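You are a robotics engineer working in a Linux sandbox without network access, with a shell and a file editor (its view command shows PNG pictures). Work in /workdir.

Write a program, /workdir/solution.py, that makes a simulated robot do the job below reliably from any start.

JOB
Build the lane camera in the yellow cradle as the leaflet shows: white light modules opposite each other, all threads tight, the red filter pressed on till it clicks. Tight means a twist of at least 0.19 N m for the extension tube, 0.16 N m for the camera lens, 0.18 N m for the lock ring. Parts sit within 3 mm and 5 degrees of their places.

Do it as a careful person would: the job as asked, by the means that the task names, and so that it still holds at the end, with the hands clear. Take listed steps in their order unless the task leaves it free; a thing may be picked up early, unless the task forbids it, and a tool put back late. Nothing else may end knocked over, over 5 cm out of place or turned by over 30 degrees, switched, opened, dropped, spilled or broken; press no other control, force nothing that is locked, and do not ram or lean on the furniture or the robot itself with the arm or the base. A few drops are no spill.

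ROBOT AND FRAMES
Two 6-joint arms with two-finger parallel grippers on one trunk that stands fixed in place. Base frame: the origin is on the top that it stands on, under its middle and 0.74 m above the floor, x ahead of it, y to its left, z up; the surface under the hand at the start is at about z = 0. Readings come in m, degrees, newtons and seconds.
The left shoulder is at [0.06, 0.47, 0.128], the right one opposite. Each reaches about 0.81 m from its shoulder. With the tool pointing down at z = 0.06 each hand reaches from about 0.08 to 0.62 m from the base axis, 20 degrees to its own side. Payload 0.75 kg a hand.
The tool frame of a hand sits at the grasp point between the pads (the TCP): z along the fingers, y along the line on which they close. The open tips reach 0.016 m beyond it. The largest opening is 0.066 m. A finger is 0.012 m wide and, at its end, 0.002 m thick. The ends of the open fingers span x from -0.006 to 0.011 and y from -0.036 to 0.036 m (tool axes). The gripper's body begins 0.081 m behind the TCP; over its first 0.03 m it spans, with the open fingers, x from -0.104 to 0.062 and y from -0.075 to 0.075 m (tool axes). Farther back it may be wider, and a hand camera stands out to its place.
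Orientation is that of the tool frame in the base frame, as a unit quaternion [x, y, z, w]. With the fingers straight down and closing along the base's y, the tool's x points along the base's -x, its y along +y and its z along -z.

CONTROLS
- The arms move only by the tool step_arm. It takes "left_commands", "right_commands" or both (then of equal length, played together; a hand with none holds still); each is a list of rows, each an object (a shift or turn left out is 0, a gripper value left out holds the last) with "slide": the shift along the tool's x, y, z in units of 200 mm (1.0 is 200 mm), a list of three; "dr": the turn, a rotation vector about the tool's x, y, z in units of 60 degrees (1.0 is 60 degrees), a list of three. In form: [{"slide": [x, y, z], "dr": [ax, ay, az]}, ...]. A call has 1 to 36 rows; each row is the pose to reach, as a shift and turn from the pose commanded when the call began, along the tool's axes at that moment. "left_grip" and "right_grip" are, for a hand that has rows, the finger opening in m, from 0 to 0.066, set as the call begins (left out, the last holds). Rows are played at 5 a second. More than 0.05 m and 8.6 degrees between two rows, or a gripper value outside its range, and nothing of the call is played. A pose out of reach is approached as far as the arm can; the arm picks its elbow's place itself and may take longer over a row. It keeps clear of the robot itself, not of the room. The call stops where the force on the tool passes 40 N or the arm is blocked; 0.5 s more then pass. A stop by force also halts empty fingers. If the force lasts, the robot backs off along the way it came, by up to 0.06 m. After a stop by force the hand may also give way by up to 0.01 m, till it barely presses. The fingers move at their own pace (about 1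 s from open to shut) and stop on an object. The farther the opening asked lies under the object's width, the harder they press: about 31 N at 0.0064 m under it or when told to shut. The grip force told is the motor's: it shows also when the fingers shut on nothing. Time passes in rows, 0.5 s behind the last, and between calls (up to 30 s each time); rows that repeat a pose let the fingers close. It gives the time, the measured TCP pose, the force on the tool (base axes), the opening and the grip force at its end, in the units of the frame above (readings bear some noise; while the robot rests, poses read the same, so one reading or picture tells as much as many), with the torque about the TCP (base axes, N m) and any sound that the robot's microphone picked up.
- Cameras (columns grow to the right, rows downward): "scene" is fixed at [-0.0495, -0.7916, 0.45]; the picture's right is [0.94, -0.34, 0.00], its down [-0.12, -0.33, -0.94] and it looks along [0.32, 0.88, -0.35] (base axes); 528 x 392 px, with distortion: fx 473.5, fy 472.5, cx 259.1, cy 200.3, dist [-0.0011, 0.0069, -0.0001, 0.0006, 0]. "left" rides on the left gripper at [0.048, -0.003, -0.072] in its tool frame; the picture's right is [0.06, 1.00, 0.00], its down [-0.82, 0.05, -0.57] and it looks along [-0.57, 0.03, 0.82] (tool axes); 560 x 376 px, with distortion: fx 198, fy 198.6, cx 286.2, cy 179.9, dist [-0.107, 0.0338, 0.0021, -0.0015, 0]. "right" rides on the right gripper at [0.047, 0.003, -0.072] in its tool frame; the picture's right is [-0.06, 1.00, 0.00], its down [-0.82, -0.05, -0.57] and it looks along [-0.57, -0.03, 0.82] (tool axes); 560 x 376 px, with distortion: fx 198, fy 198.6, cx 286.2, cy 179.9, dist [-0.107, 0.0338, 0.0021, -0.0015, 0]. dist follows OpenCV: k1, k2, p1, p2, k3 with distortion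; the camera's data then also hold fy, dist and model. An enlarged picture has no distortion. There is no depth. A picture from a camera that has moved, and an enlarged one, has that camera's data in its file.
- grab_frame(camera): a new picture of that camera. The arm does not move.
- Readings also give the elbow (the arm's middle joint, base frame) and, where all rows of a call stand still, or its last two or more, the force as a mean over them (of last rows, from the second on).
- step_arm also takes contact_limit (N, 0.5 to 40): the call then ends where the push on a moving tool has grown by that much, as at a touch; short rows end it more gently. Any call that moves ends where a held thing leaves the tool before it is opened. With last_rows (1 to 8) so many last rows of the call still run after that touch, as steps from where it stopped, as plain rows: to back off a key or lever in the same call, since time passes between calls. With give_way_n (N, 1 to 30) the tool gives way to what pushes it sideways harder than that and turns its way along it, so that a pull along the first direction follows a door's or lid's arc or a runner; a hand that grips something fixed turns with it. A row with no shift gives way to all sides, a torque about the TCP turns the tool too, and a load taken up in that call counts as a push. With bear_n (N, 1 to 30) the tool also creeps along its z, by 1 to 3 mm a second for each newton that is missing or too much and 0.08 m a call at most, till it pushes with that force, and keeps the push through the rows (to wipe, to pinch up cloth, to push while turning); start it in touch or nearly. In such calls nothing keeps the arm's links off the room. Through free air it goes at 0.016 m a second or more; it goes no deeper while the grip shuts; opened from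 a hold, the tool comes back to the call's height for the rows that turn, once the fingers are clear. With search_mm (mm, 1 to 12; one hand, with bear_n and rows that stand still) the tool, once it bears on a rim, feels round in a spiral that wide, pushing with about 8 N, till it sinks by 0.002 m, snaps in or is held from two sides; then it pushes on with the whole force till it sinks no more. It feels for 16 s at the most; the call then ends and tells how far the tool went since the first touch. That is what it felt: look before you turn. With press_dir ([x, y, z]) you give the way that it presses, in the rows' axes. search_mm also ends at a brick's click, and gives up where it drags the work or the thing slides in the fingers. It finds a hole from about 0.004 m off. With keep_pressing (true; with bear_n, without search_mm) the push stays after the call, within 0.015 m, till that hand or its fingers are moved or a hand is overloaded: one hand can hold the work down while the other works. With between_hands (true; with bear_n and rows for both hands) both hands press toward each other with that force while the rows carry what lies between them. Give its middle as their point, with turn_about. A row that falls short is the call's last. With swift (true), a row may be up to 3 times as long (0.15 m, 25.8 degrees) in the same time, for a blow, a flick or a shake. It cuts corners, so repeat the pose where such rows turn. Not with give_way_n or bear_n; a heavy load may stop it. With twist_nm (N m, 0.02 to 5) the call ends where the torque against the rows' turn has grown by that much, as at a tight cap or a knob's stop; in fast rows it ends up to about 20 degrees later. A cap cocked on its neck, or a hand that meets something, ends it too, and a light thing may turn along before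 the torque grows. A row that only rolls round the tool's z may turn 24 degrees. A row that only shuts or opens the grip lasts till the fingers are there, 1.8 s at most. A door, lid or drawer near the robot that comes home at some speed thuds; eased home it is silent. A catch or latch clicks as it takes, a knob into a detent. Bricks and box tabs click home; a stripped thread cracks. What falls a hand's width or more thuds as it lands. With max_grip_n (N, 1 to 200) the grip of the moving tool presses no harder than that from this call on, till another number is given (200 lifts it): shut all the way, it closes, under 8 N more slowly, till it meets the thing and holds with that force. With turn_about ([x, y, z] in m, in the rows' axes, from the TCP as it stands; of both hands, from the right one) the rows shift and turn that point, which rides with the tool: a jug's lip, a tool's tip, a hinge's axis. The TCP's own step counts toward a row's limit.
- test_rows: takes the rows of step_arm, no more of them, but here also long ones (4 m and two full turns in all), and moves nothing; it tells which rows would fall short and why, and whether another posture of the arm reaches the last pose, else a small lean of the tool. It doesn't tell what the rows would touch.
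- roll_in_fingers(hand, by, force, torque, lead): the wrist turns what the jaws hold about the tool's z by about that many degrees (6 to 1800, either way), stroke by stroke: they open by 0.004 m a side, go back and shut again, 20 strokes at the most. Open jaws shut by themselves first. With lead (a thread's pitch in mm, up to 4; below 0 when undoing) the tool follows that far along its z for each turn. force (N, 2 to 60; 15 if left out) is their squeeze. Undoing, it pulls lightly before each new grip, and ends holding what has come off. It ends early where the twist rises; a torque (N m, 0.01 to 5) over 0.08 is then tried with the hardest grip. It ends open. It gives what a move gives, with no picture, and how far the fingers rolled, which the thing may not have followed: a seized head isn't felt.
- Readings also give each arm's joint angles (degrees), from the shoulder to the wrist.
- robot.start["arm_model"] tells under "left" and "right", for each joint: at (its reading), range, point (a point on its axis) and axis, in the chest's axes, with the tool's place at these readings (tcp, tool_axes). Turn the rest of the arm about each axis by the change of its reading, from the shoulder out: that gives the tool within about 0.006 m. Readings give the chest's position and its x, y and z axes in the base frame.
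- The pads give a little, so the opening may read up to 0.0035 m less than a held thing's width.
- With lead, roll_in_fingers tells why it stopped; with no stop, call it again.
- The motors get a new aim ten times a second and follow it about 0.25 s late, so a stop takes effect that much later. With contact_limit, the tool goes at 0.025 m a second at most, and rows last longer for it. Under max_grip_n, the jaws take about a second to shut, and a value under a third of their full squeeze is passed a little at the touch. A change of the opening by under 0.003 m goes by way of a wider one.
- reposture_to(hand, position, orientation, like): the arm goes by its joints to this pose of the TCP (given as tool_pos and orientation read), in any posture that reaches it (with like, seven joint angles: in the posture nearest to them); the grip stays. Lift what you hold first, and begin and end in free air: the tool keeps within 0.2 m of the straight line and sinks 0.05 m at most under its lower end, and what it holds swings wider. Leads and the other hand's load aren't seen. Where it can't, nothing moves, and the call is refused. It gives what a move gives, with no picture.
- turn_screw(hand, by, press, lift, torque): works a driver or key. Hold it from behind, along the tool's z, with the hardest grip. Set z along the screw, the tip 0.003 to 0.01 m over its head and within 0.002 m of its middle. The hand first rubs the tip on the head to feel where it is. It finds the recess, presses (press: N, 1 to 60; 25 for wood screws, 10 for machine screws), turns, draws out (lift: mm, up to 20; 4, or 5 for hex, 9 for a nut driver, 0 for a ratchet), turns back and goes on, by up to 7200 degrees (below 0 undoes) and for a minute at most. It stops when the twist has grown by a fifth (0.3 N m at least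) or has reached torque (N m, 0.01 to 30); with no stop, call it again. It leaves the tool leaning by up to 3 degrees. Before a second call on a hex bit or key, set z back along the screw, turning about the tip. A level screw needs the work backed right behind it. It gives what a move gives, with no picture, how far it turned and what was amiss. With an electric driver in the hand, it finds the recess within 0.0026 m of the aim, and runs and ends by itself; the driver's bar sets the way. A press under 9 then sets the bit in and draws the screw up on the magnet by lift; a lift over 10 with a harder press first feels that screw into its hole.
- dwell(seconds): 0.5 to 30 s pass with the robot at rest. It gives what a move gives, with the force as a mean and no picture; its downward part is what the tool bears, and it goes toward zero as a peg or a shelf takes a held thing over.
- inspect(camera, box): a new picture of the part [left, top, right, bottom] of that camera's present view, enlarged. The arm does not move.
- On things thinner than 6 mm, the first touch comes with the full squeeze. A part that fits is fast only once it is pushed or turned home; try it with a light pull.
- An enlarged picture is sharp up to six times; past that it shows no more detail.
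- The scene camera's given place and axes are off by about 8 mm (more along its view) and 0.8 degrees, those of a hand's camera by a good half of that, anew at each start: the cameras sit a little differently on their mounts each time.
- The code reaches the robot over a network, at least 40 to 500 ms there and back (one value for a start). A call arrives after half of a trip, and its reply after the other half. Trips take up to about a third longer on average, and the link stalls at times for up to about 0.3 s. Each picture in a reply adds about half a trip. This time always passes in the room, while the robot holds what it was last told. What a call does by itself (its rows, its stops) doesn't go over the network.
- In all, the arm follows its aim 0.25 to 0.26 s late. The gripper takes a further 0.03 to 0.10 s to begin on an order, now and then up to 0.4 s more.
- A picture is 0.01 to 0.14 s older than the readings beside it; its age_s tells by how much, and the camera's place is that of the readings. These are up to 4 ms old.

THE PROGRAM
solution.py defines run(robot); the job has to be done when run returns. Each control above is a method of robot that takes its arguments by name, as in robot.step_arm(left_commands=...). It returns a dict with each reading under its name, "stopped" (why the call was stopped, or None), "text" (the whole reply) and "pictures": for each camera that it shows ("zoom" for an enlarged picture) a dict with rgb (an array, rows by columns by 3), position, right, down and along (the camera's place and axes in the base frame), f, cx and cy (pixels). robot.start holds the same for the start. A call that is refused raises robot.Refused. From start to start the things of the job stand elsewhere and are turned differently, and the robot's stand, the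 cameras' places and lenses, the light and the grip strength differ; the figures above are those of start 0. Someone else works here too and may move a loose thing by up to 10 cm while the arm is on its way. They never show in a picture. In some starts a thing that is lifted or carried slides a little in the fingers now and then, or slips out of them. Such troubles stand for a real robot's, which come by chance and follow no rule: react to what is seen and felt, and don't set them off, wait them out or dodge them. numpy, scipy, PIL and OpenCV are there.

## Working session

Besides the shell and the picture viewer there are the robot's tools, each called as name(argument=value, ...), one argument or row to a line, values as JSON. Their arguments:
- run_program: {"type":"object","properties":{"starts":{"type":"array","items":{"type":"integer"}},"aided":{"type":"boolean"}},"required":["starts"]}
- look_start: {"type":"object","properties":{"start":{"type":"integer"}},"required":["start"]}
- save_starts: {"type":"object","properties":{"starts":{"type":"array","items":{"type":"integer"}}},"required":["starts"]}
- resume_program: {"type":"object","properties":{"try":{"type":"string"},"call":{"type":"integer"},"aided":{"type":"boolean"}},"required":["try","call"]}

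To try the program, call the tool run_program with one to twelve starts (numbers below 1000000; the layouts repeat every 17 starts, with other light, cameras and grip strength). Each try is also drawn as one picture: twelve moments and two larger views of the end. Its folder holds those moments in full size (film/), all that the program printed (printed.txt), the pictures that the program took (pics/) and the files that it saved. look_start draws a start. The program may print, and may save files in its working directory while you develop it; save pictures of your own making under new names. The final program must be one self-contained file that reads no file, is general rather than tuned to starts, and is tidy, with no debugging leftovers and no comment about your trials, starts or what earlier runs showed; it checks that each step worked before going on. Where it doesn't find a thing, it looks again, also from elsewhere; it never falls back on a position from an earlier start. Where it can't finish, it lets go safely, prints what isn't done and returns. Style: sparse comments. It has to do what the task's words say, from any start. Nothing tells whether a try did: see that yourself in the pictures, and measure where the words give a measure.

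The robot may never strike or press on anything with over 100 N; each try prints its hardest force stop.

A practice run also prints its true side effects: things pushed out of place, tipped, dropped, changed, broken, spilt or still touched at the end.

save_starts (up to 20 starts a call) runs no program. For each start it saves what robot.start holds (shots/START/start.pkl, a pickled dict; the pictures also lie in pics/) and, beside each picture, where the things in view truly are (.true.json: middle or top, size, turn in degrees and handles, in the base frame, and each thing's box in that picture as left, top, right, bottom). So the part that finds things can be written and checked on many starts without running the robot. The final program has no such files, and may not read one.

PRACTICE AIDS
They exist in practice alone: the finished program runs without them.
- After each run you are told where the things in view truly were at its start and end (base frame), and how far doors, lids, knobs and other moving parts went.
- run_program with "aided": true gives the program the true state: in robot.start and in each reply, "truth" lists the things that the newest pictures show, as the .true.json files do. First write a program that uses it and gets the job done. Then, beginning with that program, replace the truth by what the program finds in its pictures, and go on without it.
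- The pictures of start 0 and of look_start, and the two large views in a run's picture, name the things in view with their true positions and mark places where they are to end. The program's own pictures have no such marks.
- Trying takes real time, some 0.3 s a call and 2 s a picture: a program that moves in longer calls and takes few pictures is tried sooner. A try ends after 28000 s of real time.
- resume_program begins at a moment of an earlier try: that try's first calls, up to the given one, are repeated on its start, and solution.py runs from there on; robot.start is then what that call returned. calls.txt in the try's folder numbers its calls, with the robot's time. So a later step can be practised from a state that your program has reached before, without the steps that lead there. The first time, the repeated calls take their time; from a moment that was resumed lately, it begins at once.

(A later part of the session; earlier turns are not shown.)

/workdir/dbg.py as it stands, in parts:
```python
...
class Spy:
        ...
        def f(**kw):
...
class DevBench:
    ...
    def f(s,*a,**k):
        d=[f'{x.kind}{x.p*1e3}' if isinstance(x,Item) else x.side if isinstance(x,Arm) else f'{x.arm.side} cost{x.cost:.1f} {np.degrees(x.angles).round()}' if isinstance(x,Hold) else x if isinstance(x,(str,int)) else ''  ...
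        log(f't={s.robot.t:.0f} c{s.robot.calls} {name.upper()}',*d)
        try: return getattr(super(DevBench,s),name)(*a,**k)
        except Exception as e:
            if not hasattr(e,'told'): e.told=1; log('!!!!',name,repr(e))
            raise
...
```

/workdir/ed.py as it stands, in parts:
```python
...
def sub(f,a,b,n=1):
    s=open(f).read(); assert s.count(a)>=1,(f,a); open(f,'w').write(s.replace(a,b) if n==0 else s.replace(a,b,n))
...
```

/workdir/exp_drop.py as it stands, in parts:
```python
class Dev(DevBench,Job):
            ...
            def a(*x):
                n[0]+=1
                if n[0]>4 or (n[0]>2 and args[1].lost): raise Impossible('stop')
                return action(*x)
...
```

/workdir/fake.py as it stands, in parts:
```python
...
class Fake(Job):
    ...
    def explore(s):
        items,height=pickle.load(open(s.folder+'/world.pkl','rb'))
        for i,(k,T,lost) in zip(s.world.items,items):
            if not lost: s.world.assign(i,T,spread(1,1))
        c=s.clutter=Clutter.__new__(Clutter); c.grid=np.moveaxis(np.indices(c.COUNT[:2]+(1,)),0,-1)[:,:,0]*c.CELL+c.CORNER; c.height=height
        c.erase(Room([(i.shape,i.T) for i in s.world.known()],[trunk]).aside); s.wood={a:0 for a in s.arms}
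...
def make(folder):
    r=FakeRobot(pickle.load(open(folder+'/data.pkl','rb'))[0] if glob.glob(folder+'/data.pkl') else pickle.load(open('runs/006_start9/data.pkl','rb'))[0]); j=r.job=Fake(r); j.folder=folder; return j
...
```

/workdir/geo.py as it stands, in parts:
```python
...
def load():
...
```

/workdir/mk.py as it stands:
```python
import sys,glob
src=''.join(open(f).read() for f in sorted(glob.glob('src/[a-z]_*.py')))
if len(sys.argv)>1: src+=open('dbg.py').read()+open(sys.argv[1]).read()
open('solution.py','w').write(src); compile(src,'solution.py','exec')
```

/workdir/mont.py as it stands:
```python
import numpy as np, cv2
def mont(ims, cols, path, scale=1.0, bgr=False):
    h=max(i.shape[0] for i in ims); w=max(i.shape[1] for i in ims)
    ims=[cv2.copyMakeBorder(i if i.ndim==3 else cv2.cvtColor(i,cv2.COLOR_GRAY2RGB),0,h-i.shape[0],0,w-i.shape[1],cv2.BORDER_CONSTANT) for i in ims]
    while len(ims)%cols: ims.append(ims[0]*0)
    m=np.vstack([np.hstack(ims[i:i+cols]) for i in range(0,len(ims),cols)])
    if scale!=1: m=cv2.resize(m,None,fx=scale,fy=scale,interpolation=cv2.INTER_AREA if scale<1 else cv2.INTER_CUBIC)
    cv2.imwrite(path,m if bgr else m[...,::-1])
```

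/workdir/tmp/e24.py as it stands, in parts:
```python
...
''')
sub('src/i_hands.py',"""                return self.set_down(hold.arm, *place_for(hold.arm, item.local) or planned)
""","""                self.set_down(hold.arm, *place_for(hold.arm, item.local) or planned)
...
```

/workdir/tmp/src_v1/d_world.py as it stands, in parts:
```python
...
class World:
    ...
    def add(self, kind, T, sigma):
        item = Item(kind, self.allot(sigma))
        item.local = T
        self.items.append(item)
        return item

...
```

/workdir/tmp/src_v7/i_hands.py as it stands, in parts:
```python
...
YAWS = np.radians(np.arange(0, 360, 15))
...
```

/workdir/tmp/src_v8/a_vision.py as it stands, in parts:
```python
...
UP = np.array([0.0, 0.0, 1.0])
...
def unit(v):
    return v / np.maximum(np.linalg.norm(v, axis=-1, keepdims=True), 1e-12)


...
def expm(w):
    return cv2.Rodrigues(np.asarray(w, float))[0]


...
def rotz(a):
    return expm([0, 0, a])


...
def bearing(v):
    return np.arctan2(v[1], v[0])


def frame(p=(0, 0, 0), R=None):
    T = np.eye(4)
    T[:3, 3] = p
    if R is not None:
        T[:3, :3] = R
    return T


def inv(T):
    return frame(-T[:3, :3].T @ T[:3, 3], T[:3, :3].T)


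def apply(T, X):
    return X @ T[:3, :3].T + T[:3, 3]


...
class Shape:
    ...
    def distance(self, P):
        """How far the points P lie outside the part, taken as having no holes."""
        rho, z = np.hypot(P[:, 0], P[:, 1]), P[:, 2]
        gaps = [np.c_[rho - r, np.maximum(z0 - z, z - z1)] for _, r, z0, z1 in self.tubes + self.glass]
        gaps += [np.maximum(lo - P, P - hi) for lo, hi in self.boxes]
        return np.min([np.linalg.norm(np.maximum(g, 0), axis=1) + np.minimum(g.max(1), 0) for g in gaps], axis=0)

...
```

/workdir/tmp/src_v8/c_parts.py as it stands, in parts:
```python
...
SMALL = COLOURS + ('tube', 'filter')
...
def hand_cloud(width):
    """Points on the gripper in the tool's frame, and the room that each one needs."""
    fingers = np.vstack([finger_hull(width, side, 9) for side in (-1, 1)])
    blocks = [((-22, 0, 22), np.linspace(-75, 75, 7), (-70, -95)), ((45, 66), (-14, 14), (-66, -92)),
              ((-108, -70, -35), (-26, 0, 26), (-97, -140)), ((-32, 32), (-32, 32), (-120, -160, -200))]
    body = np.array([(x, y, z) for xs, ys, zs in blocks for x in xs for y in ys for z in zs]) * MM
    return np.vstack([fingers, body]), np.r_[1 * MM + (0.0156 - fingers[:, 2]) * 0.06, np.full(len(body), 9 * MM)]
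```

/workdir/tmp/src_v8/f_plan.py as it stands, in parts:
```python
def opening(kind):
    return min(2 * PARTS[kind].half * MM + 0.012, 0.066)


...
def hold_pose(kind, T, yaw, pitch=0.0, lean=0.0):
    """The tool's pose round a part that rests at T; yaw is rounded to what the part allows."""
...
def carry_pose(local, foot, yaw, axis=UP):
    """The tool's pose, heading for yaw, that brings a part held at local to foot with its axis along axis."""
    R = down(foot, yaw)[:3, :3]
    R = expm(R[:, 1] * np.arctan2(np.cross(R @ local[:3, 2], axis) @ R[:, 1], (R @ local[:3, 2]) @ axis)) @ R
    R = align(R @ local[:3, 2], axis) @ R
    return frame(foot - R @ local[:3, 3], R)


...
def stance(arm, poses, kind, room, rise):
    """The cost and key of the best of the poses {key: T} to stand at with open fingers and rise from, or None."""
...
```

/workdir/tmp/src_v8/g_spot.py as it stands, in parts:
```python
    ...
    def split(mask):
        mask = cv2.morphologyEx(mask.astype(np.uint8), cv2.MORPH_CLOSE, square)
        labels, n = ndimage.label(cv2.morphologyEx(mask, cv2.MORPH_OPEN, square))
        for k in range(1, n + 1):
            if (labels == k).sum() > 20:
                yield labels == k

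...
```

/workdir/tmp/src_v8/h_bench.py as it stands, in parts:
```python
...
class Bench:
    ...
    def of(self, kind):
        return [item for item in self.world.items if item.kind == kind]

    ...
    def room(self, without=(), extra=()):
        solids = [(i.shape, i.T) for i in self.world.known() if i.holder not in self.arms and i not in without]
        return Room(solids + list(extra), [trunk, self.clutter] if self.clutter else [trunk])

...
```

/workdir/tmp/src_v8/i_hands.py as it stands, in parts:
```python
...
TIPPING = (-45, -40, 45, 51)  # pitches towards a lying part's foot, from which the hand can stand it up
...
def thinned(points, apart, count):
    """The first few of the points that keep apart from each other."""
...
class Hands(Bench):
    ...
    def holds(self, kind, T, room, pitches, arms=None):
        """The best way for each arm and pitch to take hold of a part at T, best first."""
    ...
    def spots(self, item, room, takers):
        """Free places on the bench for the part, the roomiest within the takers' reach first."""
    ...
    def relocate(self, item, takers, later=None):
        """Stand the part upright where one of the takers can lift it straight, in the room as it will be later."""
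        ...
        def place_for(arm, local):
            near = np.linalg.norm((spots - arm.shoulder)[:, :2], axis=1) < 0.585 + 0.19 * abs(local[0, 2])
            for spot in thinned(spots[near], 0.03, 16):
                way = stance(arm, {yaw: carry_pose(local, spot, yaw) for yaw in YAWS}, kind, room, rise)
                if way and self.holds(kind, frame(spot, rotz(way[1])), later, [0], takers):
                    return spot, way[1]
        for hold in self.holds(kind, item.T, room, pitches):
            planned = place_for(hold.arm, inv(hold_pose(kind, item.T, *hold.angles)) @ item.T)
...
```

```bash
cd /workdir; export OMP_NUM_THREADS=1 OPENBLAS_NUM_THREADS=1; cat > tmp/e25.py <<'E'
exec(open('ed.py').read())
sub('src/i_hands.py','''            for spot in thinned(spots[near], 0.03, 16):
                way = stance(arm, {yaw: carry_pose(local, spot, yaw) for yaw in YAWS}, kind, room, rise)
                if way and self.holds(kind, frame(spot, rotz(way[1])), later, [0], takers):
                    return spot, way[1]
''','''            for lean in (0, 0.14) if kind in SMALL and pitches is TIPPING else (0,):
                axes = {yaw: unit(UP - lean * local[0, 2] * rotz(yaw)[:, 0]) for yaw in YAWS}
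                for spot in thinned(spots[near], 0.03, 16):
                    way = stance(arm, {yaw: carry_pose(local, spot, yaw, axes[yaw]) for yaw in YAWS}, kind, room, rise)
                    if way and self.holds(kind, frame(spot, rotz(way[1])), later, [0], takers):
                        return spot, way[1], axes[way[1]]
''')
E
cat ed.py; python3 tmp/e25.py
cat > tmp/t3.py <<'E'
import sys; sys.argv=['x']
exec(open('fake.py').read().split("if __name__")[0])
np.set_printoptions(precision=2,suppress=True,linewidth=200)
for folder,ns in(('runs/023_start124',(58,135)),('runs/023_start119',(320,355))):
  j=make(folder); j.explore()
  def pick(it,h):
      print('  pick',h.arm.side,round(h.cost,1),np.degrees(h.angles),end=''); it.local=inv(hold_pose(it.kind,it.T,*h.angles))@it.T
  j.pick=pick
  j.set_down=lambda *a:print('  down',a[1:],np.degrees(np.arccos(-carry_pose(it.local,*a[1:])[2,2])))
  j.lay_ready=lambda *a:print('  LAY')
  start,LOG=pickle.load(open(folder+'/data.pkl','rb'))
  for l in LOG:
    if l['what']=='look' and l['n'] in ns:
        idx,kind,T,held,m=l['items'][0]
        it=j.world.items[idx]
        for tilt in (-3,0,3,6):
            it.local=T@frame([0,0,.012]); it.local=frame(it.local[:3,3],expm(np.radians(tilt)*unit(np.cross(T[:3,2],UP)))@T[:3,:3])@frame([0,0,-.012])
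            print(l['n'],round(np.degrees(it.T[2,2]),1),end=''); j.relocate(it,j.arms)
E
python3 tmp/t3.py
```

```text
import os; os.chdir('/workdir')
def sub(f,a,b,n=1):
    s=open(f).read(); assert s.count(a)>=1,(f,a); open(f,'w').write(s.replace(a,b) if n==0 else s.replace(a,b,n))
def between(f,a,b,new):
    s=open(f).read(); i=s.index(a); j=s.index(b,i) if b else len(s); open(f,'w').write(s[:i]+new+s[j:])
58 -6.5  pick right 1.6 [  0.02 -40.     0.  ]  down (array([ 0.49, -0.36,  0.  ]), np.float64(4.974188368183839), array([ 0.03, -0.11,  0.99])) 49.83661191286076
58 -3.5  pick right 1.6 [  0.02 -40.     0.  ]  down (array([ 0.49, -0.36,  0.  ]), np.float64(4.974188368183839), array([ 0.03, -0.11,  0.99])) 47.07439129991994
58 -0.5  pick right 1.6 [  0.02 -40.     0.  ]  down (array([ 0.49, -0.36,  0.  ]), np.float64(4.974188368183839), array([0., 0., 1.])) 50.4950302685779
58 2.5  pick right 1.6 [  0.02 -40.     0.  ]  down (array([ 0.49, -0.36,  0.  ]), np.float64(4.974188368183839), array([0., 0., 1.])) 47.49503026857789
135 -4.0  pick right 1.5 [  0.06 -40.     0.  ]  down (array([ 0.49, -0.36,  0.  ]), np.float64(4.974188368183839), array([ 0.03, -0.11,  0.99])) 47.52604056589118
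135 -1.0  pick right 1.5 [  0.06 -40.     0.  ]  down (array([ 0.49, -0.36,  0.  ]), np.float64(4.974188368183839), array([0., 0., 1.])) 50.986893798472934
135 2.0  pick right 1.5 [  0.06 -40.     0.  ]  down (array([ 0.49, -0.36,  0.  ]), np.float64(4.974188368183839), array([0., 0., 1.])) 47.986893798472934
135 5.0  pick right 1.5 [  0.06 -40.     0.  ]  down (array([ 0.49, -0.36,  0.  ]), np.float64(4.974188368183839), array([0., 0., 1.])) 44.986893798472934
320 -6.2  pick right 2.1 [-29.58 -40.     0.  ]  down (array([ 0.49, -0.36,  0.  ]), np.float64(2.356194490192345), array([-0.08,  0.08,  0.99])) 49.61270148576524
320 -3.3  pick right 2.1 [-29.58 -40.     0.  ]  down (array([ 0.49, -0.36,  0.  ]), np.float64(2.6179938779914944), array([-0.1 ,  0.06,  0.99])) 46.85193392110961
320 -0.3  pick right 2.1 [-29.58 -40.     0.  ]  down (array([ 0.49, -0.36,  0.  ]), np.float64(2.356194490192345), array([0., 0., 1.])) 50.252575886216825
320 2.7  pick right 2.1 [-29.58 -40.     0.  ]  down (array([ 0.49, -0.36,  0.  ]), np.float64(2.6179938779914944), array([0., 0., 1.])) 47.252575886216825
355 -4.9  pick right 1.9 [-30.01 -40.     0.  ]  down (array([ 0.49, -0.36,  0.  ]), np.float64(2.6179938779914944), array([-0.1 ,  0.06,  0.99])) 48.35856098420608
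355 -1.9  pick right 1.9 [-30.01 -40.     0.  ]  down (array([ 0.49, -0.36,  0.  ]), np.float64(2.356194490192345), array([0., 0., 1.])) 51.892183335613176
355 1.1  pick right 1.9 [-30.01 -40.     0.  ]  down (array([ 0.49, -0.36,  0.  ]), np.float64(2.356194490192345), array([0., 0., 1.])) 48.89218333561318
355 4.1  pick right 1.9 [-30.01 -40.     0.  ]  down (array([ 0.49, -0.36,  0.  ]), np.float64(2.6179938779914944), array([0., 0., 1.])) 45.89218333561319
```

```bash
cd /workdir; sed -n '531,692p' runs/023_start124/log.txt | grep -v "settle\|^    c" | head -70| cut -c1-150; python3 - <<'E'
import pickle
s,L=pickle.load(open('runs/023_start124/data.pkl','rb'))
seen=set()
for l in L:
    if l['n']>230:
        for t in l['truth']:
            k=(t['name'],tuple(round(x,2) for x in t['centre']),round(t['tilt'],-1))
            if 'red light' in t['name'] and k not in seen: seen.add(k); print(l['n'],k)
E
```

```text
DROP red [ 108.3 -279.2  102.4] 3 17
t=915 c698 SEEK_ON_STACK red[ 119.6 -250.1  152.9]
t=915 c698 SEEK red[ 119.6 -250.1  152.9]
  look 246 r cradle 0.81 
   id 247 at [ 248.  -259.7] 165: white 0.31 up=1.0
  look 248 r cradle 0.79 
   id 249 at [ 171.4 -409.9] 23: white 0.24 up=1.0
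   id 250 at [ 248.5 -259.5] 167: housing 0.09 up=1.0
  look 251 r cradle 0.87 
   id 252 at [ 297.8 -407.5] 55: tube 0.12 up=1.0
   id 253 at [ 247.7 -259.4] 165: white 0.42 up=1.0
  look 254 r cradle 0.87 
  look 255 r cradle 0.86 
   id 256 at [ 249.  -259.2] 165: tube 0.26 up=1.0
  look 257 r  
   id 258 at [ 633. -264.] 32: tube 0.01 up=1.0
   id 259 at [ 248.9 -259.8] 165: white 0.37 up=1.0
  look 260 r  
   id 261 at [ 455.5 -539. ] 22: white 0.12 up=1.0
  look 263 r cradle 0.82 
  look 264 r cradle 0.75 
   id 265 at [ 322.5 -444.7] 160: cradle 0.19 up=1.0
   id 266 at [ 320.9 -652.1] 46: tube 0.14 up=1.0
   id 268 at [203.1 237.4] 31: tube 0.07 up=1.0
  look 269 l cradle 0.91 
  look 270 l cradle 0.90 
   id 271 at [640.4 283.7] 47: white 0.09 up=1.0
  look 272 l cradle 0.85 
   id 273 at [470.3 240.7] 32: tube 0.03 up=1.0
  look 274 l  
   id 275 at [641.5 560.5] 53: tube 0.06 up=1.0
  look 277 l cradle 0.93 
   id 278 at [634.5 285.4] 35: tube 0.07 up=1.0
  look 279 l cradle 0.86 
  look 280 l cradle 0.88 
  look 281 l cradle 0.96 
  look 282 l  
   id 283 at [641.  324.3] 101: tube 0.01 up=1.0
   id 284 at [642.8 580.1] 61: tube 0.03 up=1.0
   id 285 at [480.6 238.9] 39: white 0.09 up=1.0
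  look 286 l  
  look 287 l  
   id 288 at [637.1 363.9] 118: tube 0.01 up=1.0
   id 289 at [638.6 447.2] 51: tube 0.01 up=1.0
  look 290 l cradle 0.79 
   id 291 at [ 249. -257.] 165: white 0.42 up=1.0
  look 292 r cradle 0.87 
   id 293 at [ 271.9 -417.7] 231: cover 0.15 up=1.0
   id 294 at [ 247.7 -258.7] 165: white 0.37 up=1.0
  look 295 r cradle 0.93 
   id 296 at [ 292.6 -442.7] 255: cradle 0.26 up=1.0
  look 297 r  
   id 298 at [ 297.3 -508.5] 256: module holder 0.10 up=1.0
  look 299 r  
   id 300 at [ 289.3 -642.5] 85: white 0.13 up=1.0
  look 305 r cradle 0.84 
t=1058 c787 SEEK_ON_STACK red[ 119.6 -250.   152.9]
t=1058 c787 SEEK red[ 119.6 -250.   152.9]
  look 306 r cradle 0.75 
   id 307 at [ 247.4 -260. ] 165: white 0.34 up=1.0
  look 308 r cradle 0.75 
   id 310 at [ 247.9 -259.5] 165: housing 0.09 up=1.0
  look 311 r cradle 0.81 
   id 313 at [ 247.1 -259.6] 165: white 0.40 up=1.0
  look 314 r cradle 0.86 
  look 315 r cradle 0.84 
   id 316 at [ 635.9 -204.4] 65: white 0.08 up=1.0
   id 317 at [ 248.7 -259.5] 165: white 0.37 up=1.0
  look 318 r  
   id 319 at [ 248.4 -260. ] 165: white 0.37 up=1.0
231 ('red light module', (0.49, -0.36, 0.01), 0)
231 ('red light module', (0.11, -0.28, 0.01), 0)
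231 ('red light module', (0.41, -0.27, 0.01), 0)
231 ('red light module', (0.26, -0.37, 0.01), 0)
274 ('red light module', (-0.04, -0.15, 0.01), 90)
```

```bash
cd /workdir; export OMP_NUM_THREADS=1 OPENBLAS_NUM_THREADS=1; ls -d runs/020_* runs/019_* | head -30; (python3 fake.py runs/020_start32 runs/020_start33 | tail -12) & (python3 fake.py runs/020_start31 runs/020_start30 | tail -12); wait; python3 mk.py; wc solution.py; python3 -m pyflakes solution.py 2>&1 | head
```

```text
runs/019_start17
runs/019_start19
runs/019_start20
runs/019_start21
runs/019_start23
runs/019_start24
runs/019_start28
runs/019_start29
runs/019_start31
runs/019_start32
runs/019_start33
runs/019_start47
runs/020_start18
runs/020_start22
runs/020_start25
runs/020_start26
runs/020_start27
runs/020_start32
runs/020_start37
runs/020_start47
===== runs/020_start31
===== runs/020_start32
Looking again: there is no room to stand the camera lens up
Looking again: lost lens
FAIL Impossible('lost lens')
cpu 3 calls 54 clock 121 pics 21
===== runs/020_start33
 2004 12558 97210 solution.py
python3.13: No module named pyflakes
Traceback (most recent call last):
  File "/workdir/fake.py", line 63, in <module>
    try: j.build()
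         ~~~~~~~^^
  File "src_all", line 1979, in build
    self.explore()
    ~~~~~~~~~~~~^^
  File "/workdir/fake.py", line 41, in explore
    items,height=pickle.load(open(s.folder+'/world.pkl','rb'))
                             ~~~~^^^^^^^^^^^^^^^^^^^^^^^^^^^^
FileNotFoundError: [Errno 2] No such file or directory: 'runs/020_start31/world.pkl'
Traceback (most recent call last):
  File "/workdir/fake.py", line 63, in <module>
    try: j.build()
         ~~~~~~~^^
  File "src_all", line 1979, in build
    self.explore()
    ~~~~~~~~~~~~^^
  File "/workdir/fake.py", line 41, in explore
    items,height=pickle.load(open(s.folder+'/world.pkl','rb'))
                             ~~~~^^^^^^^^^^^^^^^^^^^^^^^^^^^^
FileNotFoundError: [Errno 2] No such file or directory: 'runs/020_start33/world.pkl'
```

```bash
cd /workdir; export OMP_NUM_THREADS=1 OPENBLAS_NUM_THREADS=1; cat runs/020_start32/printed.txt; grep -n "RELOCATE\|LAY_READY\|PICK lens\|!!!!" runs/020_start32/log.txt | head -20; for r in runs/019_start31 runs/019_start32 runs/019_start33 runs/019_start20 runs/020_start37; do cat $r/printed.txt; done; python3 fake.py runs/019_start31 runs/019_start32 runs/019_start33 runs/019_start20 runs/020_start37; cat rnd.py
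```

```text
Trying again: the camera lens needs another hold
The camera is built.
cpu 239
117:t=288 c164 RELOCATE lens[423.4 236.9  25.3] 
118:t=288 c164 LAY_READY lens[423.4 236.9  25.3] 
119:t=288 c164 PICK lens[423.4 236.9  25.3] left cost3.2 [-71.   0.  16.]
121:!!!! pick Retry('the camera lens needs another hold')
123:t=316 c167 RELOCATE lens[423.3 237.6  25.2] 
124:t=316 c167 LAY_READY lens[423.3 237.6  25.2] 
125:t=316 c167 PICK lens[423.3 237.6  25.2] left cost4.3 [109.   0.  16.]
140:t=375 c188 RELOCATE lens[208.1 -44.2  20.1] 
141:t=375 c188 PICK lens[208.1 -44.2  20.1] right cost1.7 [122. -40.  -8.]
156:t=416 c209 PICK lens[114.2 135.3  -1.2] left cost0.1 [285.   0.   0.]
208:t=556 c276 RELOCATE housing[ 146.4 -153.3   -0.4] 
276:t=691 c360 RELOCATE white[ 499.5 -214.9   -0.1] 
370:t=864 c477 RELOCATE red[201.3  45.5   0.7] 
412:t=938 c530 RELOCATE red[ 423.  -400.4    0.2] 
454:t=1033 c585 RELOCATE cover[ 388.3 -109.3   -0.2] 
Trying again: the red light module sits askew
The camera is built.
cpu 212
Giving up: there is no room to stand the camera lens up. Not fitted: camera lens, ring light housing, white light module, white light module, red light module, red light module, red light module, red light module, window cover, lock ring, red filter
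cpu 55
Trying again: the red light module is not where it was
The camera is built.
cpu 208
The camera is built.
cpu 196
The camera is built.
cpu 181
===== runs/019_start31
  down white [ 100. -120.    0.] [0. 0. 1.]
 pick body [108.  -0.   0.] right 1.6 [36.  0.  0.]
  down lens [467. 272.  21.] [1. 0. 0.]
 pick lens [467. 272.  21.] left 1.7 [ 30. -40.   8.]
   gap 4 lack 0 left [498. 289.  96.] None [41. 41. 38. 36. 35. 34. 27. 22. 18. 13.  8.  4.  4.] [505. 285. 116.]
  down lens [145. -30.   0.] [0. 0. 1.]
   gap 3 lack 0 left [150. -30.  54.] lens [  5.   4.   4.   3.   9.  15.  21.  27.  31.  36.  41.  47.  39.  25.  20.  18.  25.  31.  39.  54.  74.  95. 100.  93.  87.  83.  37.  48.  58.  66.  60.  56.  54.  54.  53.  49.  48.  51.  57.
  37.  31.  19.  15.] [509. 280. 138.]
 pick red [ 323. -419.    0.] right 1.3 [ 45. -30.   0.]
  down red [ 130. -120.    0.] [0. 0. 1.]
 pick ring [274.  91.  -0.] left 1.2 [ 60. -15.   0.]
  down ring [ 130. -120.    0.] [0. 0. 1.]
 pick filter [589. 191.  -0.] left 0.6 [330.  30.   0.]
  down filter [ 130. -120.    0.] [0. 0. 1.]
cpu 14 calls 336 clock 765 pics 175
===== runs/019_start32
 pick lens [425. 237.  25.] left 3.3 [-71.   0.  16.]
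  down lens [102. 158.  21.] [ 1. -1.  0.]
 pick lens [102. 158.  21.] left 0.9 [-60. -40.   0.]
  down lens [115. 135.   0.] [0. 0. 1.]
  down housing [145. -60.   0.] [0. 0. 1.]
 pick white [ 500. -216.    0.] right 0.3 [ 0. 15.  0.]
  down white [115. 120.   0.] [0. 0. 1.]
   gap 6 lack 0 right [340.   8. 158.] red [ 31.  45.  64.  85. 106.  98.  89.  78.  68.  58.  49.  41.  32.  35.  32.  31.  29.  27.  22.  19.  17.  16.   6.] [340.   8. 158.]
 pick red [201.  45.   1.] left 0.5 [315.  15.   0.]
  down red [130. 120.   0.] [0. 0. 1.]
 pick red [ 423. -402.    0.] right 0.7 [ 60. -15.   0.]
  down red [130. 120.   0.] [0. 0. 1.]
  down cover [130. 105.   0.] [0. 0. 1.]
cpu 12 calls 345 clock 772 pics 182
===== runs/019_start33
 pick ring [421.  29.  -0.] left 0.4 [315.  15.   0.]
  down ring [355. 210.   0.] [0. 0. 1.]
 pick lens [411. 311.  22.] left 0.5 [ 8. 20. -8.]
  down lens [132. 128.  21.] [ 1. -1.  0.]
 pick lens [132. 128.  21.] left 0.9 [-60. -40.   0.]
  down lens [145. 105.   0.] [0. 0. 1.]
  down housing [145.  90.   0.] [0. 0. 1.]
 pick white [ 425. -371.    0.] right 0.2 [  0. -15.   0.]
  down white [130. 120.   0.] [0. 0. 1.]
 pick red [ 272. -364.    0.] right 1.1 [ 90. -30.   0.]
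  down red [130. 120.   0.] [0. 0. 1.]
 pick red [ 508. -213.    0.] right 0.2 [30. 15.  0.]
  down red [130. 120.   0.] [0. 0. 1.]
  down cover [130. 105.   0.] [0. 0. 1.]
cpu 13 calls 358 clock 819 pics 189
===== runs/019_start20
 pick red [376.  92.   1.] left 0.2 [315.  15.   0.]
  down red [475. 420.   0.] [0. 0. 1.]
 pick lens [206. 411.  18.] left 1.5 [-42. -40.   0.]
  down lens [340. 210.   0.] [0. 0. 1.]
   gap 6 lack 0 right [269.  42. 157.] white [36. 47. 46. 47. 51. 57. 65. 73. 82. 92. 83. 73. 66. 62. 52. 40. 35. 28. 22. 20. 18. 14.  9.  6.  6.] [269.  42. 157.]
   gap 6 lack 0 right [233.  58. 157.] red [21. 24. 28. 31. 40. 23. 32. 44. 56. 72. 75. 53. 34. 32. 38. 24.  6.] [233.  58. 157.]
 pick red [79. 57.  0.] left 0.6 [255.  15.   0.]
  down red [145. -60.   0.] [0. 0. 1.]
  down cover [145. -60.   0.] [0. 0. 1.]
cpu 10 calls 307 clock 698 pics 161
===== runs/020_start37
 pick red [375.  92.   1.] left 0.2 [315.  15.   0.]
  down red [460. 420.   0.] [0. 0. 1.]
 pick lens [204. 419.  17.] left 1.7 [-39. -40.   0.]
  down lens [340. 210.   0.] [0. 0. 1.]
   gap 6 lack 0 right [268.  42. 157.] white [36. 47. 46. 47. 51. 57. 65. 73. 82. 92. 83. 73. 66. 62. 52. 40. 36. 28. 22. 20. 18. 14.  9.  6.  6.] [268.  42. 157.]
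   gap 6 lack 0 right [233.  58. 157.] red [24. 27. 29. 32. 41. 24. 34. 48. 60. 74. 75. 53. 34. 32. 38. 25.  6.] [233.  58. 157.]
 pick red [79. 57.  0.] left 0.6 [255.  15.   0.]
  down red [145. -60.   0.] [0. 0. 1.]
  down cover [145. -60.   0.] [0. 0. 1.]
cpu 10 calls 307 clock 692 pics 161
# planner test on random layouts: python3 rnd.py first count [-v]
import sys
exec(open('fake.py').read().split("if __name__")[0])
best={}
for f in sorted(glob.glob('runs/01[5-9]_*/world.pkl')): best[int(f.split('start')[1].split('/')[0])%17]=f[:-10]
W={L:pickle.load(open(f+'/world.pkl','rb')) for L,f in best.items()}
RAD={k:np.linalg.norm(SHAPES[k].points[:,:2],axis=1).max() for k in PARTS}
def cls(k): return 0 if k in COLOURS else 1 if k in('housing','cover') else 2
POOL={c:np.array([apply(T,SHAPES[k].middle)*[1,1,0] for it,h in W.values() for k,T,lost in it if not lost and k in PARTS and cls(k)==c]) for c in range(3)}
START=pickle.load(open('runs/006_start9/data.pkl','rb'))[0]
class Rnd(Fake):
    def explore(s):
        super().explore(); rng=np.random.default_rng(s.seed)
        parts=[i for i in s.world.items if i.kind in PARTS]
        for i in parts: i.lost=True
        fix=Room([(i.shape,i.T) for i in s.world.known()],[trunk]); placed=[]
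        for i in sorted(parts,key=lambda i:-RAD[i.kind]):
            lies=i.kind=='lens' and rng.random()<.4
            fall=rng.integers(1,3) if '-f' in sys.argv and i.kind in SMALL and rng.random()<.4 else 0
            for _ in range(3000):
                p=POOL[cls(i.kind)][rng.integers(len(POOL[cls(i.kind)]))]+np.r_[rng.normal(0,.03,2),0]
                T=frame(p,rotz(rng.uniform(0,6.3)))
                if lies: T=T@frame(.02*UP,expm([0,np.radians(96),0]))@frame([0,0,-.044])
                if fall: T=resting(i.kind,p,-UP if fall==1 else T[:3,0])
                X=apply(T,i.shape.points)[::3]*[1,1,0]+.002*UP; r=np.hypot(p[0]-.06,abs(p[1])-.47)
                if .14<r<.6 and p[0]>.02 and fix.aside(X).min()>.002 and s.clutter(X).min()>.008 and all(cdist(X,Y).min()>.018 and np.linalg.norm(p-Y.mean(0))>RAD[i.kind]+.02 and np.linalg.norm(p-Y.mean(0))>np.ptp(Y[:,0])/2 for Y in placed): break
            placed.append(X); s.world.assign(i,T,spread(1,1))
    def travel(s,arm,T):
        if '-r' in sys.argv: return super().travel(arm,T)
        q=arm.posture(T,0)
        if q is None: raise Retry('out of reach')
        s.parked.discard(arm); P=arm.chain.forward(q)[0]
        s.robot.state.update({arm.side+'_tool_pos':P[:3,3],arm.side+'_orientation':Rot.from_matrix(P[:3,:3]).as_quat(),arm.side+'_joint angles':np.degrees(np.insert(q,2,0)),'text':''}); arm.note(dict(s.robot.state))
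    def pick(s,item,h):
        if V: Fake.pick(s,item,h)
        else: Job.pick(s,item,h)
    def set_down(s,*a,**k):
        s.moves+=1
        if V: Fake.set_down(s,*a,**k)
        else: Job.set_down(s,*a,**k)
    def screw(s,arm,item,yaw): s.stroke(arm,hold_pose(item.kind,s.seat(item.kind),yaw)); item.turned=THREAD
    def seek(s,item): item.lost=False
def rmake(seed):
    folder=best[seed%17]; r=FakeRobot(START); j=r.job=Rnd(r); j.folder=folder; j.seed=seed; j.moves=0; return j
def picture(j,name='tmp/a.png'):
    h=j.clutter.height; im=cv2.applyColorMap((np.sqrt(h/.285)*255).astype(np.uint8),cv2.COLORMAP_JET); im[h==0]=255; im=cv2.resize(im,None,fx=3,fy=3,interpolation=cv2.INTER_NEAREST)
    for i in j.world.known():
        for p in((i.points()-Clutter.CORNER)/Clutter.CELL+.5)*3: cv2.circle(im,(int(p[1]),int(p[0])),0,(0,0,0) if i.fitted or i.kind!=ORDER[min(len(j.done),12)] else (255,0,255))
    im=im[::-1,::-1].copy(); cv2.putText(im,f'{j.seed} {ORDER[min(len(j.done),12)]}',(330,410),0,.7,(0,0,0),2); cv2.imwrite(name,im)
if __name__=='__main__':
  a=[int(x) for x in sys.argv[1:] if x[0]!='-']
  for seed in (a if '-l' in sys.argv else range(a[0],a[0]+a[1])):
    t=time.time(); j=rmake(seed); res='ok'
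    try: j.build()
    except (Impossible,Retry) as e: res='FAIL '+str(e)+' '+str([(i.p*1e3).round() for i in j.of(ORDER[len(j.done)]) if not i.fitted]); picture(j,f'tmp/f{seed}.png')
    print(seed,res,'moves',j.moves,'cpu',round(time.time()-t),flush=True)
```

View /workdir/runs/020_start32/map.png

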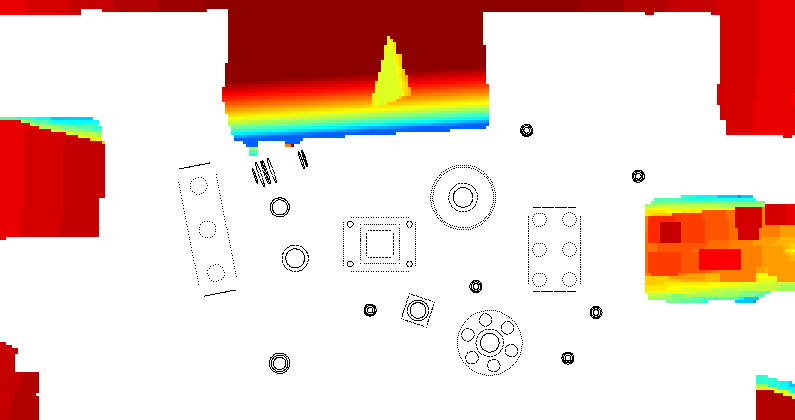

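```bash
cd /workdir; sed -n 117,156p runs/020_start32/log.txt | cut -c1-200; ls runs/020_start32 | head -20; cat mv.py
```

```text
t=288 c164 RELOCATE lens[423.4 236.9  25.3] 
t=288 c164 LAY_READY lens[423.4 236.9  25.3] 
t=288 c164 PICK lens[423.4 236.9  25.3] left cost3.2 [-71.   0.  16.]
  look 53 l lens 0.64 [-0.1  0.7 -0.1 -0.5 -0.2]  TRUE [0.437, 0.197] z-0.008 yaw-116 tilt96
!!!! pick Retry('the camera lens needs another hold')
t=316 c167 FIT_PART lens
t=316 c167 RELOCATE lens[423.3 237.6  25.2] 
t=316 c167 LAY_READY lens[423.3 237.6  25.2] 
t=316 c167 PICK lens[423.3 237.6  25.2] left cost4.3 [109.   0.  16.]
  look 54 l lens 0.57 [ 0.8 -1.8  0.  -0.8 -0.3]  TRUE [0.437, 0.197] z-0.008 yaw-116 tilt96
    settle x1 [ 1.2 -0.5  1.6  0.4  0.4  0.1]
  look 55 l lens 0.61 [-0.2  0.1 -0.5  0.   0. ]  TRUE [0.437, 0.197] z-0.008 yaw-116 tilt96
    settle x1 [-1.1  1.8 -1.1  0.1  0.  -0. ]
  look 56 l lens 0.64 [ 0.1  0.4 -0.4  0.1  0.4]  TRUE [0.437, 0.197] z-0.008 yaw-116 tilt96
    settle x1 [-0.6 -0.2 -0.2  0.   0.3  0.1]
    c176 t=352 {'max_grip_n': 200, 'left_grip': 0.0} F=[-1.0, 0.2, 2.4] Tz=-0.01 w=0.0407 g=32.6 j6=161.3  
  look 57 l lens 0.77 [-1.  -0.2  0.  -0.1 -2.5]  TRUE [0.435, 0.201] z0.004 yaw-109 tilt97
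t=353 c178 SET_DOWN left   
  look 58 l cradle 0.88; lens 0.76 
  look 59 l lens 0.77 [ 0.1 -0.  -0.1  0.  -0. ]; cradle 0.88  TRUE [0.181, -0.011] z0.006 yaw-134 tilt87
    settle x2 [ 0.1  1.  -0.3 -0.2  0.1 -0.3]
    c185 t=372 {'contact_limit': 5} F=[-1.1, 1.6, -1.7] Tz=0.0 w=0.0407 g=32.3 j6=15.9 stopped in row 8 (left hand): the force on the tool changed by as much 
  look 60 l lens 0.49 [6.1 7.8 0.6 0.8 0.5]  TRUE [0.185, -0.006] z-0.01 yaw60 tilt96
t=375 c188 RELOCATE lens[208.1 -44.2  20.1] 
t=375 c188 PICK lens[208.1 -44.2  20.1] right cost1.7 [122. -40.  -8.]
  look 61 r lens 0.65 [-0.1  0.4  1.9 -5.2 -3.3]; cradle 0.83  TRUE [0.185, -0.006] z-0.01 yaw60 tilt96
    settle x1 [-2.3  1.9  0.6  0.2  0.   0.4]
  look 62 r lens 0.62 [-0.  -0.   0.5 -0.2 -0.1]; cradle 0.79  TRUE [0.185, -0.006] z-0.01 yaw60 tilt96
    settle x1 [ 0.   0.9 -0.5  0.1 -0.3 -0. ]
  look 63 r lens 0.59 [-0.1 -0.   0.2 -0.1  0. ]; cradle 0.76  TRUE [0.185, -0.006] z-0.01 yaw60 tilt96
    settle x1 [-0.6 -0.  -1.2 -0.1  0.4  0.2]
    c198 t=396 {'max_grip_n': 200, 'right_grip': 0.0} F=[0.5, -1.5, 2.8] Tz=0.06 w=0.0409 g=33.0 j6=-32.6  
  look 64 r lens 0.65 [ 0.8 -0.  -0.8 -0.1  1.3]; cradle 0.78  TRUE [0.184, -0.008] z0.0 yaw61 tilt97
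t=398 c200 SET_DOWN right  
  look 65 r lens 0.68 
  look 66 r lens 0.69 [-0.  -0.  -0.   0.   0.1]  TRUE [0.113, 0.136] z0.025 yaw-10 tilt1
    settle x2 [ 0.4 -1.3  0.5  0.   0.3 -0.2]
    c206 t=412 {'contact_limit': 5} F=[-0.2, -0.1, 1.1] Tz=-0.03 w=0.0409 g=32.8 j6=-103.5 stopped in row 11 (right hand): the force on the tool changed by as mu 
  look 67 r lens 0.72 [ 1.1 -1.  -0.5 -1.7 -2.5]  TRUE [0.111, 0.138] z0.0 yaw-10 tilt0
t=416 c209 PICK lens[114.2 135.3  -1.2] left cost0.1 [285.   0.   0.]
calls.txt
film.png
log.txt
map.png
printed.txt
solution.py
v001.jpg
v015.jpg
v021.jpg
v023.jpg
v024.jpg
v025.jpg
v026.jpg
v027.jpg
v028.jpg
v029.jpg
v030.jpg
v031.jpg
v032.jpg
v033.jpg
import cv2,sys
from mont import mont
d=sys.argv[1]; ims=[]
for a in sys.argv[2:]:
    im=cv2.imread(f'runs/{d}/v{int(a):03d}.jpg'); im=(255*(im/255.)**.7).astype('uint8'); cv2.putText(im,a,(5,20),0,.7,(0,255,255),2); ims.append(im)
mont(ims,2 if len(ims)<5 else 3,'tmp/a.png',1 if len(ims)<5 else .85,bgr=True)
```

```bash
cd /workdir; python3 mv.py 020_start32 53 54 56 57; export OMP_NUM_THREADS=1 OPENBLAS_NUM_THREADS=1; cat > tmp/t4.py <<'E'
import sys; sys.argv=['x']
exec(open('fake.py').read().split("if __name__")[0])
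np.set_printoptions(precision=1,suppress=True,linewidth=200)
for folder in [f[:-10] for f in sorted(glob.glob('runs/0*/world.pkl')) if int(f.split('start')[1].split('/')[0])%17 in(15,14,16)]:
  j=make(folder); j.explore(); it=j.of('lens')[0]
  if it.lost: continue
  T=it.T; room=j.room([it]); print(folder,it.p*1e3,T[:3,2]*10)
  for pitch in (0,20,-20):
   for flip in (0,1):
    out=[]
    for lean in (0,8,-8,16,-16,24,-24):
      P=hold_pose('lens',T,bearing(T[:3,2])+np.pi*flip,np.radians(pitch),np.radians(lean)); pts,needs=hand_cloud(opening('lens')); g=room.distance(apply(P,pts))-needs
      out.append((round(g.min()*1e3),*(pts[g.argmin()]*1e3).round().astype(int).tolist()))
    if max(o[0] for o in out)>-5: print('   ',pitch,flip,out)
E
python3 tmp/t4.py
```

```text
runs/016_start14 [454.7 246.1  24.1] [ 8.8 -4.7 -0.6]
    0 0 [(16, -1, -27, 16), (12, -1, -29, 16), (12, -1, 29, 16), (5, -108, -26, -140), (8, -1, 29, 16), (-9, -108, -26, -140), (5, -1, 29, 16)]
    0 1 [(16, -1, -27, 16), (12, 8, 29, 16), (12, 8, -29, 16), (8, 8, 29, 16), (8, 8, -29, 16), (5, 8, 29, 16), (5, 8, -29, 16)]
    20 0 [(14, 8, -27, 16), (10, 8, -29, 16), (10, 8, 29, 16), (7, 8, -29, 16), (7, 8, 29, 16), (3, 8, -29, 16), (3, 8, 29, 16)]
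    20 1 [(14, 8, -27, 16), (10, 8, 29, 16), (10, 8, -29, 16), (2, 32, 32, -200), (7, 8, -29, 16), (3, 32, 32, -160), (3, 8, -29, 16)]
    -20 0 [(15, -1, -27, 16), (7, -108, -26, -140), (11, -1, 29, 16), (-5, -108, -26, -140), (7, -1, 29, 16), (-9, -108, -26, -140), (4, -1, 29, 16)]
    -20 1 [(15, -1, -27, 16), (11, -1, 29, 16), (11, -1, -29, 16), (7, -1, 29, 16), (7, -1, -29, 16), (4, -1, 29, 16), (4, -1, -29, 16)]
runs/016_start16 [414.  314.7  19.4] [ 9.8  1.4 -1.1]
    0 0 [(-8, -108, -26, -97), (-9, -108, -26, -97), (6, -1, 29, 16), (-9, -108, -26, -97), (2, -1, 29, 16), (-9, -108, -26, -97), (-1, -1, 29, 16)]
    0 1 [(0, 66, 14, -66), (5, 66, 14, -66), (4, 66, 14, -66), (1, 66, -14, -66), (2, 8, -29, 16), (-1, 8, 29, 16), (-1, 8, -29, 16)]
    20 0 [(8, 8, -27, 16), (4, 8, -29, 16), (4, 8, 29, 16), (1, 8, -29, 16), (1, 8, 29, 16), (-3, 8, -29, 16), (-3, 8, 29, 16)]
    20 1 [(-9, 45, 14, -92), (-9, 66, 14, -66), (-5, 66, 14, -66), (-9, 66, 14, -66), (1, 8, -29, 16), (-9, 66, 14, -66), (-3, 8, -29, 16)]
    -20 0 [(-9, -70, -26, -97), (-9, -108, -26, -97), (1, -35, -26, -97), (-9, -108, -26, -97), (1, -1, 29, 16), (-9, -108, -26, -97), (-2, -1, 29, 16)]
    -20 1 [(9, -1, -27, 16), (5, -1, 29, 16), (5, -1, -29, 16), (1, -1, 29, 16), (1, -1, -29, 16), (-2, -1, 29, 16), (-2, -1, -29, 16)]
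runs/018_start16 [412.1 311.6  23.2] [ 9.9  1.5 -0.6]
    0 0 [(-9, -108, -26, -97), (-9, -108, -26, -97), (5, -108, -26, -97), (-9, -108, -26, -97), (7, -1, 29, 16), (-9, -108, -26, -97), (4, -1, 29, 16)]
    0 1 [(10, 66, 14, -66), (7, 66, 14, -66), (11, 8, -29, 16), (5, 66, 14, -66), (7, 8, -29, 16), (2, 66, 14, -66), (4, 8, -29, 16)]
    20 0 [(13, 8, -27, 16), (9, 8, -29, 16), (9, 8, 29, 16), (6, 8, -29, 16), (6, 8, 29, 16), (2, 8, -29, 16), (2, 8, 29, 16)]
    20 1 [(-8, 66, 14, -66), (-9, 66, 14, -66), (-7, 66, 14, -66), (-9, 66, 14, -66), (-3, 66, 14, -66), (-9, 66, 14, -66), (2, 8, -29, 16)]
    -20 0 [(-9, -70, -26, -97), (-9, -108, -26, -97), (0, -70, -26, -97), (-9, -108, -26, -97), (6, -1, 29, 16), (-9, -108, -26, -97), (3, -1, 29, 16)]
    -20 1 [(14, -1, -27, 16), (10, -1, 29, 16), (10, -1, -29, 16), (6, -1, 29, 16), (6, -1, -29, 16), (3, -1, 29, 16), (3, -1, -29, 16)]
runs/019_start31 [454.9 247.4  22.2] [ 8.7 -4.9 -0.4]
    0 0 [(14, -1, -27, 16), (10, -1, -29, 16), (10, -1, 29, 16), (1, -108, -26, -140), (6, -1, 29, 16), (-9, -108, -26, -140), (3, -1, 29, 16)]
    0 1 [(14, -1, -27, 16), (10, 8, 29, 16), (10, 8, -29, 16), (6, 8, 29, 16), (6, 8, -29, 16), (3, 8, 29, 16), (3, 8, -29, 16)]
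    20 0 [(13, 8, -27, 16), (9, 8, -29, 16), (9, 8, 29, 16), (5, 8, -29, 16), (5, 8, 29, 16), (2, 8, -29, 16), (2, 8, 29, 16)]
    20 1 [(13, 8, -27, 16), (9, 8, 29, 16), (9, 8, -29, 16), (4, 32, 32, -200), (5, 8, -29, 16), (2, 8, 29, 16), (2, 8, -29, 16)]
    -20 0 [(13, -1, -27, 16), (7, -108, -26, -140), (9, -1, 29, 16), (-5, -108, -26, -140), (5, -1, 29, 16), (-9, -108, -26, -140), (2, -1, 29, 16)]
    -20 1 [(13, -1, -27, 16), (9, -1, 29, 16), (9, -1, -29, 16), (5, -1, 29, 16), (5, -1, -29, 16), (2, -1, 29, 16), (2, -1, -29, 16)]
runs/019_start32 [424.6 236.5  25.1] [ 3.3 -9.4 -1. ]
    0 0 [(-5, -35, 26, -97), (-3, 22, 43, -22), (-9, -22, 75, -70), (0, 13, 34, 0), (-9, -22, 75, -70), (2, 13, 34, 0), (-9, -22, 50, -70)]
    0 1 [(-4, -18, -45, -30), (-3, -15, -43, -22), (-9, 22, -75, -70), (0, -10, -37, -7), (-9, -22, -75, -70), (3, -7, -34, 0), (-9, -22, -75, -70)]
    20 0 [(-7, -108, 26, -140), (-4, 3, 48, -37), (-7, -108, 0, -140), (-2, 16, 37, -7), (-9, -22, 75, -70), (0, 13, 34, 0), (-9, -22, 75, -70)]
    20 1 [(-9, 22, -75, -70), (-2, 30, -30, -45), (-9, 0, -75, -70), (-9, 22, -50, -70), (-9, -22, -75, -70), (-5, 30, -51, -45), (-9, -22, -75, -70)]
    -20 0 [(-9, -22, 75, -70), (-3, 0, 50, -95), (-9, -22, 75, -70), (-8, -22, 50, -70), (-9, -22, 50, -70), (-7, 0, 75, -95), (-9, -22, 0, -70)]
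    -20 1 [(-4, 3, -45, -30), (-4, 3, -48, -37), (-6, 22, -75, -70), (-2, -10, -37, -7), (-9, 0, -75, -70), (0, -7, -34, 0), (-9, 0, -75, -70)]
runs/019_start33 [411.3 311.2  21.9] [ 9.9  1.4 -0.8]
    0 0 [(-9, -108, -26, -97), (-9, -108, -26, -97), (4, -108, -26, -97), (-9, -108, -26, -97), (5, -1, 29, 16), (-9, -108, -26, -97), (2, -1, 29, 16)]
    0 1 [(10, 66, 14, -66), (8, 66, 14, -66), (9, 8, -29, 16), (5, 66, 14, -66), (5, 8, -29, 16), (2, 8, 29, 16), (2, 8, -29, 16)]
    20 0 [(11, 8, -27, 16), (8, 8, -29, 16), (8, 8, 29, 16), (4, 8, -29, 16), (4, 8, 29, 16), (1, 8, -29, 16), (1, 8, 29, 16)]
    20 1 [(-9, 66, 14, -66), (-9, 66, 14, -66), (-9, 66, 14, -66), (-9, 66, -14, -66), (-7, 66, 14, -66), (-9, 66, -14, -92), (0, 66, 14, -66)]
    -20 0 [(-9, -108, -26, -97), (-9, -108, -26, -97), (-2, -108, -26, -97), (-9, -108, -26, -97), (4, -1, 29, 16), (-9, -108, -26, -97), (1, -1, 29, 16)]
    -20 1 [(12, -1, -27, 16), (8, -1, 29, 16), (8, -1, -29, 16), (4, -1, 29, 16), (4, -1, -29, 16), (1, -1, 29, 16), (1, -1, -29, 16)]
runs/020_start32 [424.2 237.3  25.3] [ 3.3 -9.4 -1. ]
    0 0 [(-6, -35, 26, -97), (-3, 22, 43, -22), (-9, -22, 75, -70), (0, 13, 34, 0), (-9, -22, 75, -70), (2, 13, 34, 0), (-9, -22, 50, -70)]
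    0 1 [(-3, -15, -43, -22), (-3, -15, -43, -22), (-9, 22, -75, -70), (0, -7, -34, 0), (-9, -22, -75, -70), (2, -7, -34, 0), (-9, -22, -75, -70)]
    20 0 [(-8, -108, 26, -140), (-4, 3, 48, -37), (-7, -108, 0, -140), (-2, 16, 37, -7), (-9, -22, 75, -70), (0, 13, 34, 0), (-9, -22, 75, -70)]
    20 1 [(-9, 22, -75, -70), (-3, -21, -48, -37), (-9, 0, -75, -70), (-9, 22, -50, -70), (-9, -22, -75, -70), (-5, 0, -75, -95), (-9, -22, -75, -70)]
    -20 1 [(-4, 3, -48, -37), (-4, 3, -48, -37), (-5, 22, -75, -70), (-2, -10, -37, -7), (-9, 0, -75, -70), (0, -7, -34, 0), (-9, 0, -75, -70)]
runs/023_start133 [454.  245.8  24.9] [ 8.8 -4.8 -0.5]
    0 0 [(17, -1, -27, 16), (13, -1, -29, 16), (13, -1, 29, 16), (0, -108, -26, -140), (9, -1, 29, 16), (-9, -108, -26, -140), (6, -1, 29, 16)]
    0 1 [(17, -1, -27, 16), (13, 8, 29, 16), (13, 8, -29, 16), (9, 8, 29, 16), (9, 8, -29, 16), (6, 8, 29, 16), (6, 8, -29, 16)]
    20 0 [(15, 8, -27, 16), (11, 8, -29, 16), (11, 8, 29, 16), (8, 8, -29, 16), (8, 8, 29, 16), (4, 8, -29, 16), (4, 8, 29, 16)]
    20 1 [(15, 8, -27, 16), (11, 8, 29, 16), (11, 8, -29, 16), (4, 32, 32, -200), (8, 8, -29, 16), (4, 32, 32, -160), (4, 8, -29, 16)]
    -20 0 [(16, -1, -27, 16), (3, -108, -26, -140), (12, -1, 29, 16), (-9, -108, -26, -140), (8, -1, 29, 16), (-9, -108, -26, -140), (5, -1, 29, 16)]
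    -20 1 [(16, -1, -27, 16), (12, -1, 29, 16), (12, -1, -29, 16), (8, -1, 29, 16), (8, -1, -29, 16), (5, -1, 29, 16), (5, -1, -29, 16)]
runs/023_start135 [410.8 310.7  23. ] [ 9.9  1.4 -0.4]
    0 0 [(-9, -108, -26, -97), (-9, -108, -26, -97), (4, -108, -26, -97), (-9, -108, -26, -97), (7, -1, 29, 16), (-9, -108, -26, -97), (4, -1, 29, 16)]
    0 1 [(15, -1, -27, 16), (11, 8, 29, 16), (11, 8, -29, 16), (7, 8, 29, 16), (7, 8, -29, 16), (4, 8, 29, 16), (4, 8, -29, 16)]
    20 0 [(14, 8, -27, 16), (10, 8, -29, 16), (10, 8, 29, 16), (6, 8, -29, 16), (6, 8, 29, 16), (3, 8, -29, 16), (3, 8, 29, 16)]
    20 1 [(-6, 66, 14, -66), (-9, 66, 14, -66), (0, 66, 14, -66), (-9, 66, 14, -66), (6, 8, -29, 16), (-9, 66, 14, -66), (3, 8, -29, 16)]
    -20 0 [(-9, -70, -26, -97), (-9, -108, -26, -97), (-1, -70, -26, -97), (-9, -108, -26, -97), (6, -1, 29, 16), (-9, -108, -26, -97), (3, -1, 29, 16)]
    -20 1 [(14, -1, -27, 16), (10, -1, 29, 16), (10, -1, -29, 16), (6, -1, 29, 16), (6, -1, -29, 16), (3, -1, 29, 16), (3, -1, -29, 16)]
```

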